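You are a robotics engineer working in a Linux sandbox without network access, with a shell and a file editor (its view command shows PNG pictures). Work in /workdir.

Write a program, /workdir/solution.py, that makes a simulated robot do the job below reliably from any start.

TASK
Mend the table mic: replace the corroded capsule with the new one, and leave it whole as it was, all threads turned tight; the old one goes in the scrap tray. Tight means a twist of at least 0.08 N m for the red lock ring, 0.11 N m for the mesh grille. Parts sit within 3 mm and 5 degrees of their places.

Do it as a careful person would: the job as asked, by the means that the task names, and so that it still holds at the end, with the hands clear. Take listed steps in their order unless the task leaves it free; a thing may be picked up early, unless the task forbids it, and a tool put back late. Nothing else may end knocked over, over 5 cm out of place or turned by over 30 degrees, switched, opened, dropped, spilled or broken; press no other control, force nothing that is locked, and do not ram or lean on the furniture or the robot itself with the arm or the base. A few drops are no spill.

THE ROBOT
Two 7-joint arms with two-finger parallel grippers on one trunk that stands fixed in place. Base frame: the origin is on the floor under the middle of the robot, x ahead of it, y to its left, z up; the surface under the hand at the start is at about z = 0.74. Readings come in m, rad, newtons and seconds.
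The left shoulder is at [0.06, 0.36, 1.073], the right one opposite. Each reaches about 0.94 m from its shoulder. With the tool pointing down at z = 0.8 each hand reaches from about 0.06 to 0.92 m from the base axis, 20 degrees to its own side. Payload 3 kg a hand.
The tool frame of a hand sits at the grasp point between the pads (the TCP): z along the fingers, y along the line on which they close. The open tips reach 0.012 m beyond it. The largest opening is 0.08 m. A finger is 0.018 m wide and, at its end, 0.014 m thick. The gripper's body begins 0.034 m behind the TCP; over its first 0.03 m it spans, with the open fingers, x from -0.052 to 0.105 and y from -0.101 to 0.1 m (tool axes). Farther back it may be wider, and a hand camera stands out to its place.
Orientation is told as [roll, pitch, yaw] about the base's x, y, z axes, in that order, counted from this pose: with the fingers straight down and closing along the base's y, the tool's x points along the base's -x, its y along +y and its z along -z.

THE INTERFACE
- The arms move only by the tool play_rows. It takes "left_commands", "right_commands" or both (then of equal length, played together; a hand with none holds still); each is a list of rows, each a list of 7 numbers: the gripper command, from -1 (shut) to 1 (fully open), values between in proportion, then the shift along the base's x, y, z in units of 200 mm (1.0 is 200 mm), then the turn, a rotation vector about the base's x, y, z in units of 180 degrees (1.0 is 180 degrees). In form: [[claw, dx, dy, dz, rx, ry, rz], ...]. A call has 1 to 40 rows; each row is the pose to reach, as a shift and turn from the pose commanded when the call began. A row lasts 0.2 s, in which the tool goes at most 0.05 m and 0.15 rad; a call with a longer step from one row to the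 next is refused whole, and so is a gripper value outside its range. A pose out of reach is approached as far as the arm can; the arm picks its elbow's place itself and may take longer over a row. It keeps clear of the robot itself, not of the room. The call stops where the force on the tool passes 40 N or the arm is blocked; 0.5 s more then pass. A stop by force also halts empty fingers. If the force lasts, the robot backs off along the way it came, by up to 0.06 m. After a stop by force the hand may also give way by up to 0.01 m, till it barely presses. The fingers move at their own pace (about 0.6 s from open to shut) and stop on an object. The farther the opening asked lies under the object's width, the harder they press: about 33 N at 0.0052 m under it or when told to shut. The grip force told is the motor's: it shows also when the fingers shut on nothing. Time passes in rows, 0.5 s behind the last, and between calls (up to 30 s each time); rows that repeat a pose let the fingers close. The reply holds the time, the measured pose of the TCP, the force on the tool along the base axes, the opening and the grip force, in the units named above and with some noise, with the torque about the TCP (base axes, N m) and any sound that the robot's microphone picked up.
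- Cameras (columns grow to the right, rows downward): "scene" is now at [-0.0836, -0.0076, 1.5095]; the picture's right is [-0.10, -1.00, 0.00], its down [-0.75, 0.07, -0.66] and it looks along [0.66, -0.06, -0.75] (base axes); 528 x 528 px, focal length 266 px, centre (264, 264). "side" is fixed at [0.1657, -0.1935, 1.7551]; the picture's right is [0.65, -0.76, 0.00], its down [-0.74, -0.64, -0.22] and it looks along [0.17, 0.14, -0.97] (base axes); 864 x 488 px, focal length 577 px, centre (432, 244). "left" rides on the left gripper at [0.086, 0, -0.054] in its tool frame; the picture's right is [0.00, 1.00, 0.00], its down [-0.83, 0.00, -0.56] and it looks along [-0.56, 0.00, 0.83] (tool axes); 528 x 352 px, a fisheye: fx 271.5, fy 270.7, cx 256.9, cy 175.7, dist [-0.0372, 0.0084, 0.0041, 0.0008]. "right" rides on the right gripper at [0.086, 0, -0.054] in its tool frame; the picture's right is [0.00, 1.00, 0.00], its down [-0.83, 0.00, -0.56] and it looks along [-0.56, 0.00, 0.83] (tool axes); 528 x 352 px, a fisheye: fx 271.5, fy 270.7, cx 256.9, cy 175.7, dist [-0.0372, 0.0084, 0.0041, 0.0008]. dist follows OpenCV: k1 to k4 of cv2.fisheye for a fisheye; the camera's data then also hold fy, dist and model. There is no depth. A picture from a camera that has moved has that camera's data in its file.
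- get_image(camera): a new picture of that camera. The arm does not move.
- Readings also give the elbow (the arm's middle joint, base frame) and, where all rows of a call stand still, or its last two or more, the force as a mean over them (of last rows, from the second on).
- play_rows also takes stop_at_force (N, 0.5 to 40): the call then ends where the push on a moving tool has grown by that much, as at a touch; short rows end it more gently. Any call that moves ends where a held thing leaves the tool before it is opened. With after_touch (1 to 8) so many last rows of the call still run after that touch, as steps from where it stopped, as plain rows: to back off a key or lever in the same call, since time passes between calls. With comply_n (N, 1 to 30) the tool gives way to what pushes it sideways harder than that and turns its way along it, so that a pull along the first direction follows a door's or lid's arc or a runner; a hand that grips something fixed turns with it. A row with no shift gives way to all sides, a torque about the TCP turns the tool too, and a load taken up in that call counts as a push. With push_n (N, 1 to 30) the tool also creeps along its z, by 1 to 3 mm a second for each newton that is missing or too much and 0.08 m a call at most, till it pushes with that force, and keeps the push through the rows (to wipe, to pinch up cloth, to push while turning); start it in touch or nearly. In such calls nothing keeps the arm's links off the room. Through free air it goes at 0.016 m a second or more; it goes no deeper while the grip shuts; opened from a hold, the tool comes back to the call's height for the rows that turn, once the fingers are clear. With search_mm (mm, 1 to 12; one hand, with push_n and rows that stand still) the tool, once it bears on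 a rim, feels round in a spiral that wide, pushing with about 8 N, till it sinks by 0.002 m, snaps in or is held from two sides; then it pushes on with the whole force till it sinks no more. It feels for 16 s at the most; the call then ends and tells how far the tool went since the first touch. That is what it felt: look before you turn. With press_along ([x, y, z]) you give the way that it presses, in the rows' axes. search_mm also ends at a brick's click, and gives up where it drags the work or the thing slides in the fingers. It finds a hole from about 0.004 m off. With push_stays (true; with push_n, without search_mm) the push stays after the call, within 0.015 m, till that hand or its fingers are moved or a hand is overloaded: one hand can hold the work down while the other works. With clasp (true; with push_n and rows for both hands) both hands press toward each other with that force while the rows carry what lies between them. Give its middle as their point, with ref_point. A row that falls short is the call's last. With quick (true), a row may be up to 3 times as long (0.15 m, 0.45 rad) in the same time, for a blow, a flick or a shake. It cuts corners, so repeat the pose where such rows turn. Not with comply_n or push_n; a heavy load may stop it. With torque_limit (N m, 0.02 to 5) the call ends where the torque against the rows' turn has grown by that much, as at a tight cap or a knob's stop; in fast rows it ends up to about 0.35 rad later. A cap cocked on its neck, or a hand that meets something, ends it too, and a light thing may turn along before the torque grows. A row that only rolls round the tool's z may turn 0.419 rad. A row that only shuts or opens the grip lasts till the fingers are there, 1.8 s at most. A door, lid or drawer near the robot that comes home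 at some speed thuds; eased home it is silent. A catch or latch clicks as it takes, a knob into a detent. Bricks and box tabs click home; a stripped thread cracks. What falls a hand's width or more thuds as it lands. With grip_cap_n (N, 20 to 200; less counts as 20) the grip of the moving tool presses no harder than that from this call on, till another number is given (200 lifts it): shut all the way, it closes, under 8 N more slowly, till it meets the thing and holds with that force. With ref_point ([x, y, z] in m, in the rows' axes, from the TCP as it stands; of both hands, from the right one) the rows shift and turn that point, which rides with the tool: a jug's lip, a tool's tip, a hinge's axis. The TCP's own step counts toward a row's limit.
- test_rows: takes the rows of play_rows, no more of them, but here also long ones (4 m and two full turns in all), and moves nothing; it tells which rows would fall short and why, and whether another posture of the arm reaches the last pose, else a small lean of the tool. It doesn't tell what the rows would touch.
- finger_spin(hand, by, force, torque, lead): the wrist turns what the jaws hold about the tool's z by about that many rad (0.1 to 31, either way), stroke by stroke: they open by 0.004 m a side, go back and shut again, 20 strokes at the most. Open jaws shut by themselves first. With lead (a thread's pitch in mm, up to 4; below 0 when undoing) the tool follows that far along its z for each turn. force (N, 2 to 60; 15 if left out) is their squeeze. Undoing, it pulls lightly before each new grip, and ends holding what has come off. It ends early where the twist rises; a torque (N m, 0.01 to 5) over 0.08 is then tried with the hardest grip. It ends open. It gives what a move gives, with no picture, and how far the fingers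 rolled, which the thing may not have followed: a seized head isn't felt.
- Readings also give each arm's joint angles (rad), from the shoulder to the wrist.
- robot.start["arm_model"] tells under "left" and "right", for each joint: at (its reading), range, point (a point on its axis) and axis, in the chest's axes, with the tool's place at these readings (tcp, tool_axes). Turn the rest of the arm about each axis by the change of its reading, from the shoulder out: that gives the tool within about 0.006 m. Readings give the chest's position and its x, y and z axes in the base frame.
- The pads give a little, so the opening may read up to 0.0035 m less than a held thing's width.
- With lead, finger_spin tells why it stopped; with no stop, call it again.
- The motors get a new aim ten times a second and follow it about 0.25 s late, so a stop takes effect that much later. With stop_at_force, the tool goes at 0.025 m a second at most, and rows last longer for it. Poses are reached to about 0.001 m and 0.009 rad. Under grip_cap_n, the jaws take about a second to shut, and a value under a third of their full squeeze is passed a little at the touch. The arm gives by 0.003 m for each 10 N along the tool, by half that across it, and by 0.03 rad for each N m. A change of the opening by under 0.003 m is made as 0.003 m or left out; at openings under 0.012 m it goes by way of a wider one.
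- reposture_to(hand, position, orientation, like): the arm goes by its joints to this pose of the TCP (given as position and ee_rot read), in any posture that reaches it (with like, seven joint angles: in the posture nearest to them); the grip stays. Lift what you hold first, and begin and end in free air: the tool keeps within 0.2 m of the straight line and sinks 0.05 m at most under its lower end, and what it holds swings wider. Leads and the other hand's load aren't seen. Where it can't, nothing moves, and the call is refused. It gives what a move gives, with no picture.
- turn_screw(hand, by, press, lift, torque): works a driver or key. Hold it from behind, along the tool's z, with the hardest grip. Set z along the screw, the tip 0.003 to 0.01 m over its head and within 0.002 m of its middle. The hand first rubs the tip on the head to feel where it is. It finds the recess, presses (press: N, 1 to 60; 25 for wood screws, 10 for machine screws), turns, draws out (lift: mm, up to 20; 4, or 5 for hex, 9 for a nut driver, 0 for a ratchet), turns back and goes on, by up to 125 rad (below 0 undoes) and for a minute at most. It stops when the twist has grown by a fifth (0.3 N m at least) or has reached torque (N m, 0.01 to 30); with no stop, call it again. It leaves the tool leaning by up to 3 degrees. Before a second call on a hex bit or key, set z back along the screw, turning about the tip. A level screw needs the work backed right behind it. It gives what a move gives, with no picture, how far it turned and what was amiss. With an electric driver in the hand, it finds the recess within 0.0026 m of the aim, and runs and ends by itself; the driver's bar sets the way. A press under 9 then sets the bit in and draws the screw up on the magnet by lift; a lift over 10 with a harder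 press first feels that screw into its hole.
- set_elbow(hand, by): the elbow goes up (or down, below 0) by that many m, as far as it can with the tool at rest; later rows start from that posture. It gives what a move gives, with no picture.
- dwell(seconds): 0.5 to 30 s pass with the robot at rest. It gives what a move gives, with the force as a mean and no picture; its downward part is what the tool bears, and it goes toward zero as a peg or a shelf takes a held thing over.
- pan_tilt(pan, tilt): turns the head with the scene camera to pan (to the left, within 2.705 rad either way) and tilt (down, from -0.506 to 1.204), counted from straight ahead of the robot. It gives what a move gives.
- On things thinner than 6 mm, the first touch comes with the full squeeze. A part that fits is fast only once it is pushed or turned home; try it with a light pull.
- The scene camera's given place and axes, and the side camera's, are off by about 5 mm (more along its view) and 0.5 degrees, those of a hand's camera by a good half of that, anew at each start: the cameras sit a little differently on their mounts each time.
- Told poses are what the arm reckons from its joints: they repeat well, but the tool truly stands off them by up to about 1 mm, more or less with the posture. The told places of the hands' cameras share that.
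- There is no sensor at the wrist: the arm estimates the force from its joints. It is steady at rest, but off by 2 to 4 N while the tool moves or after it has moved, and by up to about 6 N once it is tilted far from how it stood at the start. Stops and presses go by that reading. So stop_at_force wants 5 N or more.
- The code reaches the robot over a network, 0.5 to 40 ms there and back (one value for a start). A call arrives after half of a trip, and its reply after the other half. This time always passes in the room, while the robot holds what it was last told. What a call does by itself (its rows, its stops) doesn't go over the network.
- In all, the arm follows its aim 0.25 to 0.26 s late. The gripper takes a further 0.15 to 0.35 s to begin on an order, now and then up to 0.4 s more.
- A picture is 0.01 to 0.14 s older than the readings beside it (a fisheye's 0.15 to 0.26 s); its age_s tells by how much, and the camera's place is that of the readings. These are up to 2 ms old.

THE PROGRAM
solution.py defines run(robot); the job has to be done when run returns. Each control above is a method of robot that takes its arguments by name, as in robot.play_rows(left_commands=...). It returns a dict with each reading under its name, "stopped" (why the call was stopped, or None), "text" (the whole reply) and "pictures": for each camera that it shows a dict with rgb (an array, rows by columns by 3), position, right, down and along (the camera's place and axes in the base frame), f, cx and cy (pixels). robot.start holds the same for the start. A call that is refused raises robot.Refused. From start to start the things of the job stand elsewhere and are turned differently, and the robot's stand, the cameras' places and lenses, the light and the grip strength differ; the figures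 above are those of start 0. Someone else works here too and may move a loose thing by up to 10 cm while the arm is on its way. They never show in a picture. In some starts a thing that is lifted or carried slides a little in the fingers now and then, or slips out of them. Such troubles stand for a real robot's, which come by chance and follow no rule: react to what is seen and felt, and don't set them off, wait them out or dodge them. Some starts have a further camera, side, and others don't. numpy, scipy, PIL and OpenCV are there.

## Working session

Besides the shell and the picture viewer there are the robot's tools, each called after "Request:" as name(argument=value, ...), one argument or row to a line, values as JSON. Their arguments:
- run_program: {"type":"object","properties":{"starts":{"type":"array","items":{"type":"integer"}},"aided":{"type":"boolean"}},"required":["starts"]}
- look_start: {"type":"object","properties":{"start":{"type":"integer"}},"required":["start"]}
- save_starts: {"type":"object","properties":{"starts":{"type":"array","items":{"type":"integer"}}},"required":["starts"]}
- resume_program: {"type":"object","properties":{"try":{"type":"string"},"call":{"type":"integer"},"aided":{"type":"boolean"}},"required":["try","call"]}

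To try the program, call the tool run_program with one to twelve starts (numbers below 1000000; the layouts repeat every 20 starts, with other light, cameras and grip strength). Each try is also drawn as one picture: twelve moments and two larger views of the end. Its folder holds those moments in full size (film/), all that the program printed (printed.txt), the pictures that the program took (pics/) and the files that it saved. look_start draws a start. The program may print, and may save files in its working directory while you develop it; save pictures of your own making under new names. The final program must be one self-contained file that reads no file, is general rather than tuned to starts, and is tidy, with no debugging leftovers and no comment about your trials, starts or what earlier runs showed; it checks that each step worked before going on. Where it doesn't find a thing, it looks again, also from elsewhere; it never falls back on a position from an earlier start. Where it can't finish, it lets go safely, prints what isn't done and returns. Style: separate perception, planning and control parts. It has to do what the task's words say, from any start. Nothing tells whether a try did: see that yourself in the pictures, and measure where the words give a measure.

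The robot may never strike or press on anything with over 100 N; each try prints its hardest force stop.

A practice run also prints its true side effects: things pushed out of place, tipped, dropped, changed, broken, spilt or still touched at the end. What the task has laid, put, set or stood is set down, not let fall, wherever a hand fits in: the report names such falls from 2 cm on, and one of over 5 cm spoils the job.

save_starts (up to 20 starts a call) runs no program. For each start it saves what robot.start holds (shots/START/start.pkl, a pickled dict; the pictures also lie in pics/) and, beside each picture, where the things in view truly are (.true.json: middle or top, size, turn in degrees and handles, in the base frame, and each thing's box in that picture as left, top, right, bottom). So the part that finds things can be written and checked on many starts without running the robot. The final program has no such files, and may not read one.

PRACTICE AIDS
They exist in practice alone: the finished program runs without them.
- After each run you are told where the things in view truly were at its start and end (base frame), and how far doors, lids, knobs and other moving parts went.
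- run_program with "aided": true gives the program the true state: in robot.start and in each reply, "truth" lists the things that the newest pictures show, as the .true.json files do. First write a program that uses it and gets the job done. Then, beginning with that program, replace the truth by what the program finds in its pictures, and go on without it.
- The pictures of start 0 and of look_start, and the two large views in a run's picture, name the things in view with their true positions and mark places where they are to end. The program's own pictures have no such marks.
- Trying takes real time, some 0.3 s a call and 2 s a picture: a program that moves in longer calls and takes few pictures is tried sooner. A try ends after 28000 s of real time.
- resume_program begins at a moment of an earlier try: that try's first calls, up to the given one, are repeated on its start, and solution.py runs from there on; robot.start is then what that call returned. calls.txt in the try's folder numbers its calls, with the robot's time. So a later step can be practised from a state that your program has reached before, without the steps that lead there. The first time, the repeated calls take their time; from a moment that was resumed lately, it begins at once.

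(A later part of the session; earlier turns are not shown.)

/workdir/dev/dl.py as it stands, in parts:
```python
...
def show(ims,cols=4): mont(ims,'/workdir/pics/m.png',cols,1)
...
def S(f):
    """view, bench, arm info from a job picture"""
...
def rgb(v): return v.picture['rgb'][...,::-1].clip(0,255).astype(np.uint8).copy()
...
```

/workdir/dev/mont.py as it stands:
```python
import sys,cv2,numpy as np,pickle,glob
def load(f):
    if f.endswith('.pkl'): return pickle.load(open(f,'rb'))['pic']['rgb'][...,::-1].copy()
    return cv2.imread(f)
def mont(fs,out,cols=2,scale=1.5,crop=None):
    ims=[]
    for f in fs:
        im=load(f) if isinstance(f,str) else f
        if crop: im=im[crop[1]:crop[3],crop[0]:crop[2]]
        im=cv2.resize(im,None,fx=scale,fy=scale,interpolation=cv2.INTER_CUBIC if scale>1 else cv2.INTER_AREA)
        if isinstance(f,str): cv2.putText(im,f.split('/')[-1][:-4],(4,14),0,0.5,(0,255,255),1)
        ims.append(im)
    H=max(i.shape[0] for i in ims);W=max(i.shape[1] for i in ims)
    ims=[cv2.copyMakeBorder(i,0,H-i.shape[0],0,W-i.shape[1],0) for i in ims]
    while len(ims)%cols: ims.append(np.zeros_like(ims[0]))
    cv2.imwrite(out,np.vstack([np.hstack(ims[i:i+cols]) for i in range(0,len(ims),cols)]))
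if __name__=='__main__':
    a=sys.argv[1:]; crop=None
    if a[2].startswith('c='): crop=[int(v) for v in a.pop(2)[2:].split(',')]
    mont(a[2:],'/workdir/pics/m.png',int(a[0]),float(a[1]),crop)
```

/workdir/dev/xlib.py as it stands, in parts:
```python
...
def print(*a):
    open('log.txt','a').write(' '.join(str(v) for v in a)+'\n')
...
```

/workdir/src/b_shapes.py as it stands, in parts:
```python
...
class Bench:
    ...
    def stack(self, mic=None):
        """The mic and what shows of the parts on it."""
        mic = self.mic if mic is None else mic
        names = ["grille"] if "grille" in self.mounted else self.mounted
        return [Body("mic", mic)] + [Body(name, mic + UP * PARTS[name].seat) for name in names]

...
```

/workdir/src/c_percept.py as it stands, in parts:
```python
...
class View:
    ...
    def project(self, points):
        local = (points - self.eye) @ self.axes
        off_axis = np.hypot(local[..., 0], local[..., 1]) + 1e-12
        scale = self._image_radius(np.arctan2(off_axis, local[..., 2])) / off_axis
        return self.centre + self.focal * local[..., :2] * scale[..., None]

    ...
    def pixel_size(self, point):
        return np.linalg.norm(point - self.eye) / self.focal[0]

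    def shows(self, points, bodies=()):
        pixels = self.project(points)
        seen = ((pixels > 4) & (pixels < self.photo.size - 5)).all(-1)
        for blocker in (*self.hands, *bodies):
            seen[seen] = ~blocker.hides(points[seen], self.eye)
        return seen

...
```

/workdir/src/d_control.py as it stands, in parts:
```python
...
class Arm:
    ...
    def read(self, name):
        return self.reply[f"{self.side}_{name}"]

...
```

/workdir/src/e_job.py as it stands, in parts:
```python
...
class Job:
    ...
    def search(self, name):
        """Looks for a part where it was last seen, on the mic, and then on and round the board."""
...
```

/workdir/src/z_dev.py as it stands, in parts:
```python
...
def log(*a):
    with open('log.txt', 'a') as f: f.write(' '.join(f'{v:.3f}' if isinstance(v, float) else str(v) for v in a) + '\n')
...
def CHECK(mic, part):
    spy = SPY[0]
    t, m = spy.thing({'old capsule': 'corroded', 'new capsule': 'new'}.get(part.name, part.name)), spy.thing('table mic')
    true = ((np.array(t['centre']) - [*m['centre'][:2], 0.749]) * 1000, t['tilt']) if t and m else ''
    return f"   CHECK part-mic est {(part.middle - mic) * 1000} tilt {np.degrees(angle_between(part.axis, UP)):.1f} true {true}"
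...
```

```bash
cd /workdir/dev; cat > t14.py <<'E'
from dl import *
import re
cases=[('044_start3000','ring','red lock'),('044_start3004','ring','red lock'),('044_start3005','old capsule','corroded'),('044_start3006','old capsule','corroded'),('044_start3007','ring','red lock'),('044_start3008','ring','red lock'),('044_start3009','foam','foam'),('044_start3002','old capsule','corroded')]
ims=[]
for run,name,tn in cases:
    L=open(f'/workdir/runs/{run}/log.txt').read().split('\n')
    i0=[i for i,l in enumerate(L) if l.startswith('INJECT '+name)][0]
    pics=[re.search(r'x\d+',l)[0] for l in L[i0:] if ' pic x' in l]
    got=[]
    for p in pics[:40]:
        v,B=S(f'{run}/{p}'); t=[t for t in v.truth or [] if tn in t['name'] and 'centre' in t]
        if not t or B.mounted is None: continue
        c=np.array(t[0]['centre']); 
        if v.shows(c[None],B.stack()).all(): got.append((np.linalg.norm(c-v.eye),p,v,c,t[0]))
    got.sort(key=lambda g:g[0])
    print(run,name,L[i0],[(g[1],round(g[0],2)) for g in got[:6]],got[0][4]['centre'],got[0][4]['tilt'])
    for g in (got[0],got[min(3,len(got)-1)]):
        v,c=g[2:4]; uv=v.project(c); k=250/(0.09/v.pixel_size(c)); M=np.array([[k,0,125-k*uv[0]],[0,k,125-k*uv[1]]])
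        ims.append(cv2.warpAffine(rgb(v),M,(250,250),flags=cv2.INTER_CUBIC))
show(ims,4)
E
python3 t14.py
```

```text
044_start3000 ring INJECT ring foot [ 0.281 -0.105  0.794] [('x026', np.float64(0.2)), ('x024', np.float64(0.22)), ('x046', np.float64(0.23)), ('x025', np.float64(0.23)), ('x038', np.float64(0.23)), ('x052', np.float64(0.23))] [0.283, -0.106, 0.764] 39
044_start3004 ring INJECT ring foot [ 0.415 -0.13   0.794] [('x061', np.float64(0.14)), ('x057', np.float64(0.14)), ('x053', np.float64(0.14)), ('x045', np.float64(0.16)), ('x048', np.float64(0.16)), ('x032', np.float64(0.17))] [0.415, -0.129, 0.763] 32
044_start3005 old capsule INJECT old capsule gap [ 0.657 -0.134  0.794] [('x057', np.float64(0.21)), ('x055', np.float64(0.21)), ('x061', np.float64(0.21)), ('x060', np.float64(0.21)), ('x059', np.float64(0.21)), ('x056', np.float64(0.22))] [0.646, -0.133, 0.754] 69
044_start3006 old capsule INJECT old capsule foot [ 0.49  -0.15   0.793] [('x034', np.float64(0.14)), ('x033', np.float64(0.15)), ('x047', np.float64(0.15)), ('x038', np.float64(0.15)), ('x053', np.float64(0.15)), ('x049', np.float64(0.15))] [0.485, -0.141, 0.762] 108
044_start3007 ring INJECT ring gap [ 0.554 -0.194  0.794] [('x045', np.float64(0.14)), ('x043', np.float64(0.14)), ('x051', np.float64(0.14)), ('x047', np.float64(0.14)), ('x049', np.float64(0.14)), ('x053', np.float64(0.14))] [0.567, -0.195, 0.754] 29
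044_start3008 ring INJECT ring gap [ 0.555 -0.055  0.794] [('x061', np.float64(0.14)), ('x066', np.float64(0.14)), ('x063', np.float64(0.15)), ('x065', np.float64(0.24)), ('x032', np.float64(0.24)), ('x062', np.float64(0.24))] [0.569, -0.058, 0.755] 35
044_start3009 foam INJECT foam gap [ 0.709 -0.062  0.794] [('x029', np.float64(0.24)), ('x027', np.float64(0.24)), ('x051', np.float64(0.24)), ('x028', np.float64(0.24)), ('x052', np.float64(0.24)), ('x053', np.float64(0.24))] [0.711, -0.061, 0.76] 19
044_start3002 old capsule INJECT old capsule foot [ 0.282 -0.106  0.793] [('x038', np.float64(0.1)), ('x053', np.float64(0.1)), ('x047', np.float64(0.1)), ('x065', np.float64(0.1)), ('x041', np.float64(0.1)), ('x062', np.float64(0.1))] [0.274, 0.216, 0.888] 87
```

View /workdir/pics/m.png

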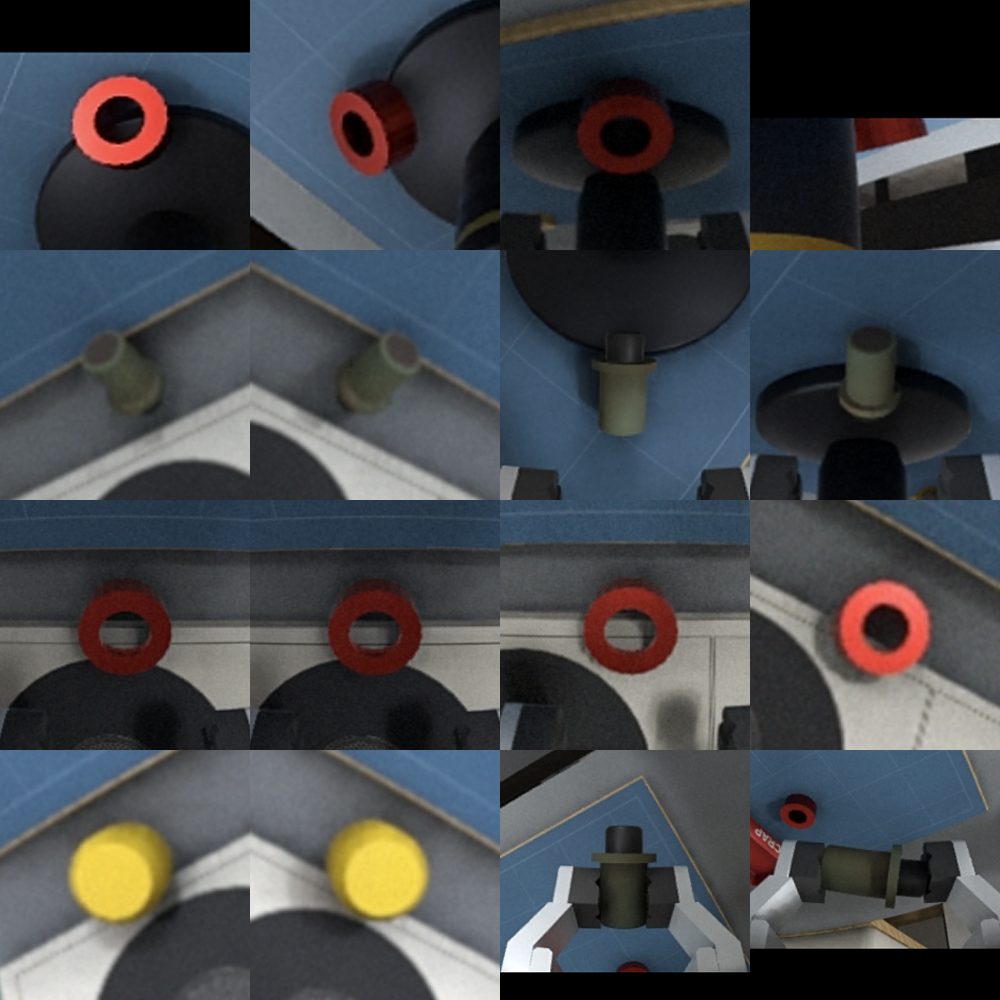

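```bash
cd /workdir; f=runs/044_start3002/log.txt; grep -n "INJECT\|!!!!!" $f | cut -c1-120; n=$(grep -n "hand on the other arm" $f | head -1 | cut -d: -f1); sed -n "$((n-26)),$((n+8))p" $f | cut -c1-190
```

```text
130:INJECT foam gap [ 0.557 -0.122  0.794]
132:!!!!! the foam slipped out of the fingers
242:INJECT old capsule foot [ 0.282 -0.106  0.793]
244:!!!!! the old capsule slipped out of the fingers
790:!!!!! the old capsule slipped out of the fingers
843:!!!!! the old capsule slipped out of the fingers
1117:!!!!! the old capsule slipped out of the fingers
1402:!!!!! the old capsule slipped out of the fingers
1498:!!!!! the new capsule had to be moved for a better grip
1684:!!!!! the foam is no longer as it was
1704:!!!!! the foam is no longer as it was
1724:!!!!! the foam is no longer as it was
1763:!!!!! the foam had to be moved for a better grip
1821:!!!!! the left hand was stopped in row 5 (right hand): the force on the tool passed its limit at 40 N (the readings
1828:!!!!! the foam slipped out of the fingers
mating 0.482 [0.704 0.765] [ -1.979  -0.085 126.386  -2.283  -0.001 124.456] [-0.11 -0.    0.16]
   CHECK part-mic est [ -7.751  -0.124 138.513] tilt 21.4 true (array([ -9.,   0., 137.]), 31)
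#1285 1933.1 l 5 [0.338, -0.1473, 0.9239] [-0.2, 21.3, -0.3] F [1.21, 0.17, -1.82] Tz -0.03 w 0.0304 g 0.0   cpu 1.7
#1286 pic x204 left 
#1287 pic x205 right 
mic 0.496 0.696 [ 0.  0. -0.]
mic 0.484 0.435 [-0.001  0.    -0.002]
mating 0.522 [0.661 0.698] [ -5.378  -0.013 123.014  -3.535  -1.019 125.33 ] [-0.689  0.019  1.168]
   CHECK part-mic est [ -8.358   0.031 139.815] tilt 16.4 true (array([ -9.,   0., 137.]), 32)
#1288 1936.6 l 5 [0.3555, -0.1466, 0.9328] [-0.4, 37.8, -0.4] F [2.54, -1.2, -2.34] Tz -0.02 w 0.0304 g 0.1   cpu 2.0
#1289 1937.7 l 3 [0.3554, -0.1477, 0.9329] [0.5, 37.7, 0.3] F [2.81, -1.27, -2.38] Tz -0.05 w 0.0304 g 0.1   
#1290 pic x206 left 
#1291 pic x207 right 
mic 0.498 0.696 [-0. -0. -0.]
mic 0.626 0.904 [ 0.001  0.    -0.001]
mating 0.564 [0.806 0.742] [ -0.434  -0.398 126.923  -1.144  -0.616 124.543] [-0.112 -0.176  0.356]
   CHECK part-mic est [ -7.327  -0.877 138.193] tilt 25.3 true (array([ -9.,   0., 137.]), 32)
#1292 1941.4 l 6 [0.3778, -0.1486, 0.9298] [0.3, 62.8, 1.4] F [0.98, 0.15, -1.43] Tz -0.1 w 0.0304 g 0.1   cpu 1.9
#1293 1942.5 l 3 [0.3791, -0.1474, 0.93] [2.0, 62.9, 2.9] F [1.66, 0.17, -1.24] Tz -0.11 w 0.0304 g 0.0   
#1294 1943.6 l 3 [0.3789, -0.1484, 0.9294] [1.2, 63.1, 2.1] F [2.54, 2.04, -0.85] Tz 0.07 w 0.0304 g 0.1   
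#1295 pic x208 left 
#1296 pic x209 right 
mic 0.491 0.726 [ 0.001 -0.    -0.   ]
mic 0.472 0.689 [-0.     0.    -0.001]
mating 0.511 [0.743 0.754] [ -1.584  -0.641 122.804  -1.619  -0.121 124.36 ] [-0.293  0.013  2.418]
   CHECK part-mic est [ -7.682  -0.505 138.051] tilt 24.9 true (array([ -9.,   0., 137.]), 32)
#1297 1947.0 l 6 [0.3909, -0.15, 0.9282] [-29.9, 79.7, -26.4] F [4.7, -0.1, -5.1] Tz 0.03 w 0.0304 g 0.0  ['stopped in row 5 (right hand): the force on the tool passed its limit at 40 N (the
!!!!! the left hand was stopped in row 5 (right hand): the force on the tool passed its limit at 40 N (the readings are from after the stop) (hand on the other arm); the commanded pose is no
#1299 1948.3 r 4 [0.4238, -0.3243, 0.9813] [114.8, -40.6, 3.6] F [1.7, 0.0, -0.7] Tz 0.14 w 0.0796 g 0.0   
#1301 1952.9 r 20 [0.4228, -0.5136, 1.0877] [-2.3, 0.9, 0.1] F [0.6, 1.0, -0.66] Tz 0.04 w 0.0796 g 0.1   
#1302 1954.0 l 3 [0.3897, -0.1509, 0.956] [-27.1, 80.6, -23.8] F [6.1, 0.3, -4.2] Tz 0.03 w 0.0304 g 0.1   
#1304 1958.3 l 18 [0.2657, 0.0122, 0.9952] [0.8, 0.7, -0.3] F [0.55, -0.43, -0.54] Tz -0.02 w 0.0304 g 0.1   
#1305 pic x210 left 
in hand 0.028
!!!!! the foam slipped out of the fingers
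```

```bash
cd /workdir; f=runs/044_start3002/log.txt; for n in $(grep -n "old capsule slipped" $f | cut -d: -f1 | tail -4); do sed -n "$((n-22)),$((n))p" $f | grep "^#.* [lr] \|corroded\|!!!" | tail -7 | cut -c1-150; echo; done
```

```text
#580 863.2 r 3 [0.3003, 0.2164, 0.8173] [58.8, -0.2, 0.1] F [0.42, 0.0, 1.11] Tz -0.04 w 0.0503 g 0.0   
#581 864.4 r 1 [0.3003, 0.2164, 0.8173] [58.8, -0.2, 0.1] F [0.36, -0.02, 1.0] Tz -0.04 w 0.0534 g 0.0   
#584 867.4 r 3 [0.3003, 0.2164, 0.8173] [58.8, -0.2, 0.1] F [0.36, 0.0, 1.04] Tz -0.03 w 0.0534 g 0.0   
#585 870.1 r 11 [0.2999, 0.2172, 0.7631] [58.8, -0.1, 0.1] F [-1.6, -0.7, 0.5] Tz 0.05 w 0.0534 g 0.0 {'stop_at_force': 7.0}  
#586 871.8 r 1 [0.2999, 0.2171, 0.7631] [58.8, -0.1, 0.1] F [-1.24, -0.52, 0.44] Tz 0.07 w 0.0353 g 27.0   
#587 873.9 r 8 [0.2997, 0.2166, 0.8889] [58.7, -0.1, 0.0] F [0.0, 0.3, -1.1] Tz 0.04 w 0.022 g 0.0  ['heard: thud', 'stopped in row 8 (right hand): th
!!!!! the old capsule slipped out of the fingers

#612 917.1 r 24 [0.318, 0.1934, 0.8183] [15.5, 0.0, -0.2] F [1.11, 1.97, -0.02] Tz 0.01 w 0.08 g 0.0   
#613 918.2 r 1 [0.318, 0.1933, 0.8183] [15.5, 0.0, -0.2] F [0.74, 1.58, 0.57] Tz 0.01 w 0.053 g 0.0   
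#616 921.3 r 3 [0.318, 0.1933, 0.8182] [16.1, 0.0, -0.2] F [1.0, 1.48, 0.09] Tz -0.06 w 0.053 g 0.1   
#617 924.2 r 12 [0.3185, 0.194, 0.7627] [16.1, 0.0, -0.2] F [0.5, 0.9, 0.3] Tz 0.04 w 0.053 g 0.0 {'stop_at_force': 7.0}  
#618 925.8 r 1 [0.3184, 0.1941, 0.7628] [16.5, -0.1, -0.2] F [0.23, 0.6, 0.01] Tz 0.1 w 0.0353 g 27.5   
#619 927.4 r 8 [0.3181, 0.1935, 0.8489] [16.5, 0.2, 0.2] F [0.0, 0.4, -0.7] Tz 0.03 w 0.0196 g 0.0  ['stopped in row 6 (right hand): the held thing le
!!!!! the old capsule slipped out of the fingers

#801 1195.2 r 1 [0.2995, 0.2157, 0.7633] [30.3, 0.0, 0.0] F [-0.8, -1.73, -0.29] Tz 0.06 w 0.0355 g 27.1   
#802 1197.3 r 8 [0.2998, 0.2154, 0.8894] [30.2, 0.0, 0.0] F [0.9, -0.3, -1.4] Tz 0.06 w 0.0355 g 26.9   
#804 1198.6 r 3 [0.2996, 0.2157, 0.8893] [30.3, 0.0, 0.0] F [0.86, -0.4, -1.27] Tz 0.05 w 0.0355 g 26.8   
      T corroded capsule [0.301, 0.217, 0.886] yaw 34.0 tilt 98
#807 1201.4 r 3 [0.3005, 0.2163, 0.8893] [29.8, 0.0, 0.0] F [0.23, 0.61, -0.84] Tz 0.07 w 0.0355 g 26.4   
#808 1203.2 r 5 [0.3006, 0.2166, 0.7902] [29.8, 0.0, -0.1] F [-0.3, 0.7, 0.0] Tz 0.08 w 0.0047 g 0.0  ['stopped in row 5 (right hand): the held thing 
!!!!! the old capsule slipped out of the fingers

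#1000 1475.0 r 8 [0.2744, 0.1142, 0.8889] [30.3, -0.1, 0.1] F [1.4, 1.4, -2.7] Tz 0.12 w 0.0355 g 26.5   
#1002 1476.3 r 3 [0.2743, 0.1143, 0.8888] [29.9, -0.1, 0.1] F [1.12, 1.31, -2.06] Tz 0.09 w 0.0355 g 26.9   
      T corroded capsule [0.275, 0.115, 0.886] yaw 31.0 tilt 98
#1005 1479.2 r 3 [0.2743, 0.1143, 0.8887] [29.9, -0.1, 0.1] F [1.09, 1.28, -2.07] Tz 0.09 w 0.0355 g 27.0   
#1006 1480.7 r 5 [0.2745, 0.1154, 0.7896] [29.9, 0.0, 0.0] F [0.6, -0.7, 0.3] Tz 0.01 w 0.0355 g 27.4   
#1007 1481.9 r 26 [0.2743, 0.1154, 0.7811] [29.8, 0.0, -0.1] F [0.0, 0.9, 0.8] Tz 0.07 w 0.0255 g 0.1 {'stop_at_force': 7.0} ['stopped in row 5 (right
!!!!! the old capsule slipped out of the fingers
```

```bash
cd /workdir; f=runs/044_start3002/log.txt; sed -n "1668,1796p" $f | grep -v "^mic \|^nest\|^grille\|test_rows\|^old caps" | cut -c1-150 | tail -95; grep -n "def measure_mating" -A48 src/c_qfind.py
```

```text
foam [(0.6, [0.0, 0.0, 1.0]), (0.6, [-1.0, 0.2, -0.0]), (0.5, [-1.0, -0.2, -0.0]), (0.6, [0.0, 0.0, 1.0])]
foam [(0.6, [0.0, 0.0, 1.0]), (0.6, [-1.0, 0.2, -0.0]), (0.5, [-1.0, -0.2, -0.0]), (0.6, [0.0, 0.0, 1.0])]
!!!!! the foam is no longer as it was
#1205 1801.6 l 1 [0.5438, -0.1217, 0.8149] [0.1, -17.1, -0.1] F [-1.4, -0.29, -0.88] Tz 0.09 w 0.0631 g 0.1   
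#1207 1802.9 l 4 [0.527, -0.1217, 0.8671] [0.1, -17.1, -0.1] F [0.6, 0.0, -2.6] Tz -0.06 w 0.0631 g 0.0   
#1209 1808.2 l 24 [0.422, 0.5098, 1.0928] [0.3, 0.0, 0.2] F [-0.05, -0.18, -1.73] Tz -0.05 w 0.0631 g 0.1   
#1210 1809.3 l 1 [0.422, 0.5098, 1.0928] [0.3, 0.0, 0.2] F [-0.11, -0.53, -1.91] Tz -0.05 w 0.08 g 0.0   
===== search ['foam']
#1212 1814.1 l 21 [0.5731, -0.1216, 0.9139] [0.2, 20.0, 0.1] F [0.62, -1.02, -1.45] Tz -0.03 w 0.08 g 0.1   
#1213 pic x192 left 
foam [(1.3, [0.0, 0.0, 1.0]), (1.2, [0.0, 0.0, 1.0])]
foam [(0.7, [0.0, 0.0, -1.0]), (1.2, [0.0, 0.0, 1.0])]
===== put_on ['foam']
#1215 1820.0 l 11 [0.5435, -0.1217, 0.8152] [-0.1, -17.1, 0.0] F [-0.31, 0.96, -1.33] Tz 0.03 w 0.08 g 0.1   
#1216 1821.2 l 1 [0.5435, -0.1217, 0.8152] [-0.1, -17.1, 0.0] F [-0.23, 1.26, -1.22] Tz 0.03 w 0.0481 g 0.1   
#1217 pic x193 left 
foam [(0.7, [0.0, 0.0, 1.0]), (0.6, [-1.0, -0.1, -0.0]), (0.6, [-1.0, 0.2, -0.0]), (0.6, [-1.0, -0.1, -0.0]), (0.7, [0.0, 0.0, 1.0])]
foam [(0.7, [0.0, 0.0, 1.0]), (0.6, [-1.0, -0.1, -0.0]), (0.6, [-1.0, 0.2, -0.0]), (0.6, [-1.0, -0.1, -0.0]), (0.7, [0.0, 0.0, 1.0])]
!!!!! the foam is no longer as it was
#1218 1823.0 l 1 [0.5435, -0.1217, 0.8152] [-0.1, -17.1, 0.0] F [-0.24, 1.27, -1.23] Tz 0.02 w 0.0631 g 0.1   
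#1220 1824.3 l 4 [0.5277, -0.1219, 0.8683] [-0.1, -17.1, 0.0] F [-0.2, -0.1, -1.9] Tz -0.09 w 0.0631 g 0.1   
#1222 1829.7 l 24 [0.4224, 0.5102, 1.0931] [0.2, -0.1, -0.1] F [-0.26, -0.11, -0.98] Tz 0.08 w 0.0631 g 0.1   
#1223 1830.8 l 1 [0.4225, 0.5102, 1.0931] [0.2, -0.1, -0.1] F [-0.06, -0.25, -0.97] Tz 0.08 w 0.08 g 0.0   
===== search ['foam']
#1225 1835.5 l 21 [0.5739, -0.1216, 0.9139] [0.1, 20.2, 0.0] F [1.34, -1.06, -0.55] Tz -0.01 w 0.08 g 0.1   
#1226 pic x194 left 
foam [(1.3, [0.0, 0.0, 1.0]), (1.3, [0.0, 0.0, 1.0])]
foam [(0.7, [0.0, 0.0, -1.0]), (1.3, [0.0, 0.0, 1.0])]
===== put_on ['foam']
#1228 1841.3 l 11 [0.5436, -0.1212, 0.8146] [0.2, -17.1, 0.1] F [0.06, -0.19, -0.81] Tz 0.01 w 0.08 g 0.1   
#1229 1842.4 l 1 [0.5436, -0.1211, 0.8146] [0.2, -17.1, 0.1] F [0.03, -0.09, -0.62] Tz 0.0 w 0.0481 g 0.1   
#1230 pic x195 left 
foam [(0.7, [0.0, 0.0, 1.0]), (0.6, [-1.0, 0.2, -0.0]), (0.6, [-1.0, -0.2, -0.0]), (0.7, [0.0, 0.0, 1.0])]
foam [(0.7, [0.0, 0.0, 1.0]), (0.6, [-1.0, 0.2, -0.0]), (0.6, [-1.0, -0.2, -0.0]), (0.7, [0.0, 0.0, 1.0])]
!!!!! the foam is no longer as it was
#1231 1844.3 l 1 [0.5436, -0.1211, 0.8146] [0.2, -17.1, 0.1] F [0.04, -0.11, -0.62] Tz 0.0 w 0.0631 g 0.0   
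#1233 1845.6 l 4 [0.528, -0.1216, 0.867] [0.2, -17.1, 0.1] F [-0.4, 0.7, -2.6] Tz 0.02 w 0.0631 g 0.1   
#1235 1851.0 l 24 [0.4223, 0.5103, 1.0925] [0.0, -0.1, 0.2] F [0.53, -0.49, -0.85] Tz -0.16 w 0.0631 g 0.1   
#1236 1851.9 l 1 [0.4223, 0.5102, 1.0925] [0.0, -0.1, 0.2] F [0.61, -0.85, -0.74] Tz -0.17 w 0.08 g 0.1   
===== search ['foam']
#1238 1856.6 l 21 [0.5732, -0.1216, 0.9146] [0.0, 20.0, 0.1] F [1.26, -1.76, -1.02] Tz -0.08 w 0.08 g 0.2   
#1239 pic x196 left 
foam [(1.3, [0.0, 0.0, 1.0]), (1.3, [0.0, 0.0, 1.0])]
foam [(0.8, [0.0, 0.0, -1.0]), (1.3, [0.0, 0.0, 1.0])]
===== put_on ['foam']
#1241 1862.6 l 11 [0.5436, -0.1221, 0.8149] [0.0, -16.8, 0.0] F [-1.29, 0.32, -1.36] Tz -0.02 w 0.08 g 0.0   
#1242 1863.9 l 1 [0.5435, -0.1221, 0.815] [0.0, -16.8, 0.0] F [-1.01, 0.7, -1.02] Tz -0.02 w 0.0481 g 0.0   
#1243 pic x197 left 
foam [(0.8, [0.0, 0.0, 1.0]), (0.5, [-1.0, -0.2, -0.0]), (0.7, [0.0, 0.0, 1.0])]
foam [(0.8, [0.0, 0.0, 1.0]), (0.5, [-1.0, -0.2, -0.0]), (0.7, [0.0, 0.0, 1.0])]
#1245 1866.7 l 3 [0.5505, -0.121, 0.8147] [0.0, -17.2, 0.0] F [-0.71, 0.37, -1.13] Tz -0.09 w 0.0481 g 0.1   
#1246 1869.6 l 12 [0.5669, -0.1212, 0.7621] [0.0, -17.2, 0.0] F [-1.3, -0.2, -0.5] Tz 0.04 w 0.0481 g 0.1 {'stop_at_force': 7.0}  
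#1247 1870.9 l 1 [0.5669, -0.1212, 0.7623] [0.0, -17.2, 0.0] F [-1.28, -0.25, -0.27] Tz 0.05 w 0.0293 g 1.8  ['stopped in row 1 (left hand): the held 
#1248 1871.8 l 2 [0.5669, -0.1212, 0.7623] [0.0, -17.2, 0.0] F [-1.34, -0.44, -0.08] Tz 0.04 w 0.0293 g 2.0   
#1249 1874.3 l 10 [0.5663, -0.1213, 0.9215] [0.0, -17.2, 0.0] F [-0.5, 0.2, -1.5] Tz -0.03 w 0.0293 g 2.0   
#1251 1881.5 l 31 [0.2764, 0.0889, 0.9225] [150.0, -16.9, 0.0] F [1.97, 0.12, -1.72] Tz -0.04 w 0.0293 g 1.3   
#1252 pic x198 left 
      T yellow foam liner [0.282, 0.086, 0.919] yaw 66.0 tilt 14
in hand 0.632
#1254 1883.8 l 3 [0.2763, 0.0889, 0.9225] [150.0, -16.9, 0.0] F [2.03, 0.12, -1.71] Tz -0.04 w 0.0293 g 1.6   
#1255 1885.9 l 7 [0.2751, 0.0889, 0.7972] [150.0, -16.9, 0.0] F [1.5, -0.3, -1.2] Tz -0.07 w 0.0293 g 1.7   
#1256 1889.4 l 15 [0.2754, 0.0887, 0.7696] [150.0, -16.9, 0.0] F [0.4, -0.2, 1.8] Tz 0.12 w 0.0295 g 1.9 {'stop_at_force': 7.0}  
#1257 1890.7 l 1 [0.2756, 0.0896, 0.7696] [150.0, -16.9, 0.0] F [1.33, -0.8, -0.05] Tz 0.09 w 0.0445 g 0.0   
#1258 1892.4 l 6 [0.2894, 0.0813, 0.8212] [150.0, -16.9, 0.0] F [1.84, -0.4, -1.96] Tz 0.06 w 0.0445 g 0.1   
#1259 pic x199 left 
      T yellow foam liner [0.278, 0.088, 0.764] yaw 68.0 tilt 0
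foam [(1.5, [-0.0, 0.0, 1.0]), (1.6, [0.0, 0.0, 1.0])]
!!!!! the foam had to be moved for a better grip
#1260 1893.7 l 1 [0.2894, 0.0814, 0.8217] [150.0, -16.9, 0.0] F [1.89, -0.37, -1.7] Tz 0.01 w 0.0595 g 0.1   
#1262 1895.0 l 4 [0.3035, 0.0736, 0.8745] [150.0, -16.8, 0.1] F [1.5, -0.2, -2.6] Tz -0.05 w 0.0595 g 0.0   
#1264 1902.2 l 33 [0.4224, 0.5101, 1.0927] [-0.1, -0.2, -0.3] F [-0.16, -1.14, -1.29] Tz -0.06 w 0.0595 g 0.1   
#1265 1903.3 l 1 [0.4224, 0.5101, 1.0927] [-0.1, -0.2, -0.3] F [-0.35, -1.27, -1.4] Tz -0.07 w 0.08 g 0.1   
===== put_on ['foam']
#1267 1907.7 l 19 [0.2787, 0.0879, 0.8237] [0.0, -0.2, 0.0] F [0.19, -1.98, -1.4] Tz 0.05 w 0.08 g 0.1   
#1268 1908.8 l 1 [0.2787, 0.0879, 0.8237] [0.0, -0.2, 0.0] F [0.06, -2.03, -0.59] Tz 0.05 w 0.0481 g 0.2   
#1269 pic x200 left 
foam [(2.0, [0.0, 0.0, 1.0]), (1.9, [0.0, 0.0, 1.0])]
foam [(2.0, [0.0, 0.0, 1.0]), (1.9, [0.0, 0.0, 1.0])]
#1271 1910.7 l 3 [0.2797, 0.0875, 0.8239] [0.0, -0.2, 0.0] F [-0.25, -1.72, -0.74] Tz 0.1 w 0.0481 g 0.2   
#1272 1913.4 l 11 [0.2792, 0.0868, 0.7693] [0.0, -0.2, 0.0] F [0.2, -1.2, -1.0] Tz 0.01 w 0.0481 g 0.0 {'stop_at_force': 7.0}  
#1273 1914.7 l 1 [0.279, 0.0869, 0.7693] [0.0, 0.1, 0.1] F [0.54, -1.2, -1.02] Tz 0.03 w 0.0236 g 7.8  ['stopped in row 1 (left hand): the held thing 
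#1274 1915.6 l 2 [0.279, 0.0869, 0.7693] [0.0, 0.1, 0.1] F [0.64, -1.24, -1.01] Tz 0.02 w 0.0306 g 0.5   
#1275 1917.9 l 9 [0.2789, 0.087, 0.9208] [0.0, 0.1, 0.1] F [0.2, -0.2, -1.5] Tz 0.01 w 0.0306 g 0.9   
#1277 1921.2 l 10 [0.3214, -0.146, 0.9104] [0.1, -0.3, 0.1] F [0.89, 0.14, -0.17] Tz -0.01 w 0.0304 g 0.1   
#1278 pic x201 left 
      T yellow foam liner [0.314, -0.146, 0.887] yaw 73.0 tilt 31
in hand 0.741
#1280 1927.6 r 20 [0.4013, -0.2867, 0.9477] [119.4, -41.9, 0.7] F [0.23, 2.6, 0.19] Tz 0.25 w 0.0796 g 0.0   
#1281 1928.7 l 3 [0.3223, -0.1464, 0.9105] [0.1, -0.3, 0.1] F [0.28, 0.58, -0.81] Tz -0.04 w 0.0304 g 0.0   
#1282 1929.8 l 3 [0.3223, -0.1471, 0.9104] [0.1, -0.3, 0.1] F [0.5, 0.84, -0.72] Tz -0.03 w 0.0304 g 0.1   
#1283 pic x202 left 
#1284 pic x203 right 
mating 0.482 [0.704 0.765] [ -1.979  -0.085 126.386  -2.283  -0.001 124.456] [-0.11 -0.    0.16]
   CHECK part-mic est [ -7.751  -0.124 138.513] tilt 21.4 true (array([ -9.,   0., 137.]), 31)
#1285 1933.1 l 5 [0.338, -0.1473, 0.9239] [-0.2, 21.3, -0.3] F [1.21, 0.17, -1.82] Tz -0.03 w 0.0304 g 0.0   cpu 1.7
273:def measure_mating(own, other, bench, pose, body):
274-    """Places a held part and the mic against each other, by the holding hand's view and another.
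275-
276-    A picture tells little of depth, so each view is trusted only across its line of sight.
277-    Returns the mic's place and the part, or None.
278-    """
279-    mics = [None, find_mic(other, bench, [body])]
280-    if mics[1] is None:
281-        return None
282-    mics[0], _, share = match_mic(own, bench, [mics[1] + UP * rise * MM for rise in range(-3, 4)], [body], 1 * MM)
283-    if share < 0.35:
284-        return None
285-    across = np.array([unit(np.cross(UP, body.base - view.eye)) for view in (own, other)])
286-    shift = across[0] * ((mics[0] - mics[1]) @ across[0]) + UP * (bench.mic - mics[1])[2]
287-    other, mics[1] = other.corrected(np.r_[shift @ other.axes, 0, 0, 0]), mics[1] + shift
288-    pinch, leeway = pose.axes[:, 1], 0.01 if PARTS[body.name].squash else 1
289-    *parts, likeness = find_in_hand([own, other], pinch, body, bench.stack(mics[1]))
290-    offsets, axes, shares = map(np.array, zip(*[sight_mating(view, bench, mic, part, pinch, leeway)
291-                                                for view, mic, part in zip((own, other), mics, parts)]))
292-    NOTE("mating", likeness, shares, offsets.ravel() * 1000, (mics[0] - mics[1]) * 1000)
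293-    if likeness < 0.15 or shares.mean() < 0.4:
294-        return None
295-    offset, axis = (np.r_[np.linalg.solve(across[:, :2], (across * seen).sum(1)), seen[1, 2]]
296-                    for seen in (offsets, axes))
297-    return mics[1], Body(body.name, mics[1] + offset, axis)
298-
299-
```

```bash
cd /workdir; python3 - <<'E'
import glob,re,numpy as np
from collections import defaultdict
D=defaultdict(list); big=[]
for f in sorted(glob.glob('runs/03[1-9]_*/log.txt')+glob.glob('runs/04*/log.txt')+glob.glob('runs/02[4-7]_*/log.txt')):
    k=0; name=''
    for l in open(f):
        if l.startswith('===== put_on'): k=0; name=l.split("'")[1]
        if l.startswith('lowered'): k=0
        m=re.match(r'\s+CHECK part-mic est \[(.*?)\] tilt (\S+) true (.*)',l)
        if m:
            v=np.array(m[1].split(),float); t=float(m[2]); D[min(k,2)].append((np.hypot(*v[:2]),t))
            if (k==0 and (t>14 or np.hypot(*v[:2])>9)) or (k>0 and (t>3.5 or np.hypot(*v[:2])>3)): big.append((f.split('/')[1],name,k,v.round(0).tolist(),t,m[3][7:40]))
            k+=1
for k,v in D.items():
    v=np.array(v); print(k,len(v),np.percentile(v,[50,90,99,100],axis=0).round(1).T.tolist())
for b in big: print(*b)
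E
```

```text
0 425 [[1.0, 2.1, 4.1, 12.2], [0.5, 2.7, 8.2, 25.0]]
1 156 [[0.5, 1.0, 5.0, 11.5], [0.5, 1.4, 9.4, 16.4]]
2 16 [[1.2, 7.5, 10.8, 11.3], [2.9, 18.7, 25.2, 25.3]]
024_start169 new capsule 0 [1.0, -3.0, 132.0] 25.0 [  1.,  -3., 132.]), 25)
025_start161 foam 0 [-12.0, -0.0, 146.0] 8.0 [  0.,   0., 125.]), 0)
025_start161 foam 1 [1.0, -0.0, 142.0] 4.1 [  0.,   0., 125.]), 0)
025_start171 new capsule 1 [-0.0, -1.0, 132.0] 3.6 [  0.,   0., 132.]), 0)
026_start171 new capsule 2 [-6.0, 9.0, 123.0] 12.5 [  0.,   0., 113.]), 1)
026_start177 new capsule 0 [-5.0, 8.0, 137.0] 20.1 [  3.,  -5., 116.]), 29)
027_start176 foam 1 [-2.0, -0.0, 146.0] 4.3 [ -2.,   2., 134.]), 14)
027_start176 foam 2 [-2.0, 1.0, 145.0] 4.1 [ -2.,   2., 134.]), 14)
027_start176 foam 3 [-3.0, 0.0, 145.0] 11.6 [ -2.,   2., 134.]), 14)
027_start177 foam 0 [2.0, -0.0, 153.0] 19.4 [  1.,  -1., 125.]), 0)
027_start177 foam 1 [-12.0, -1.0, 149.0] 15.7 [  1.,  -1., 125.]), 0)
027_start177 foam 3 [1.0, 2.0, 147.0] 4.2 [  1.,  -1., 125.]), 0)
034_start226 new capsule 1 [0.0, 1.0, 132.0] 3.7 [  0.,   1., 132.]), 2)
039_start263 foam 1 [-0.0, -0.0, 157.0] 4.3 [  0.,  -1., 157.]), 4)
041_start1020 new capsule 2 [-0.0, -1.0, 133.0] 3.6 [  0.,   0., 133.]), 2)
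044_start3002 foam 0 [-8.0, -0.0, 139.0] 21.4 [ -9.,   0., 137.]), 31)
044_start3002 foam 1 [-8.0, 0.0, 140.0] 16.4 [ -9.,   0., 137.]), 32)
044_start3002 foam 2 [-7.0, -1.0, 138.0] 25.3 [ -9.,   0., 137.]), 32)
044_start3002 foam 3 [-8.0, -1.0, 138.0] 24.9 [ -9.,   0., 137.]), 32)
```

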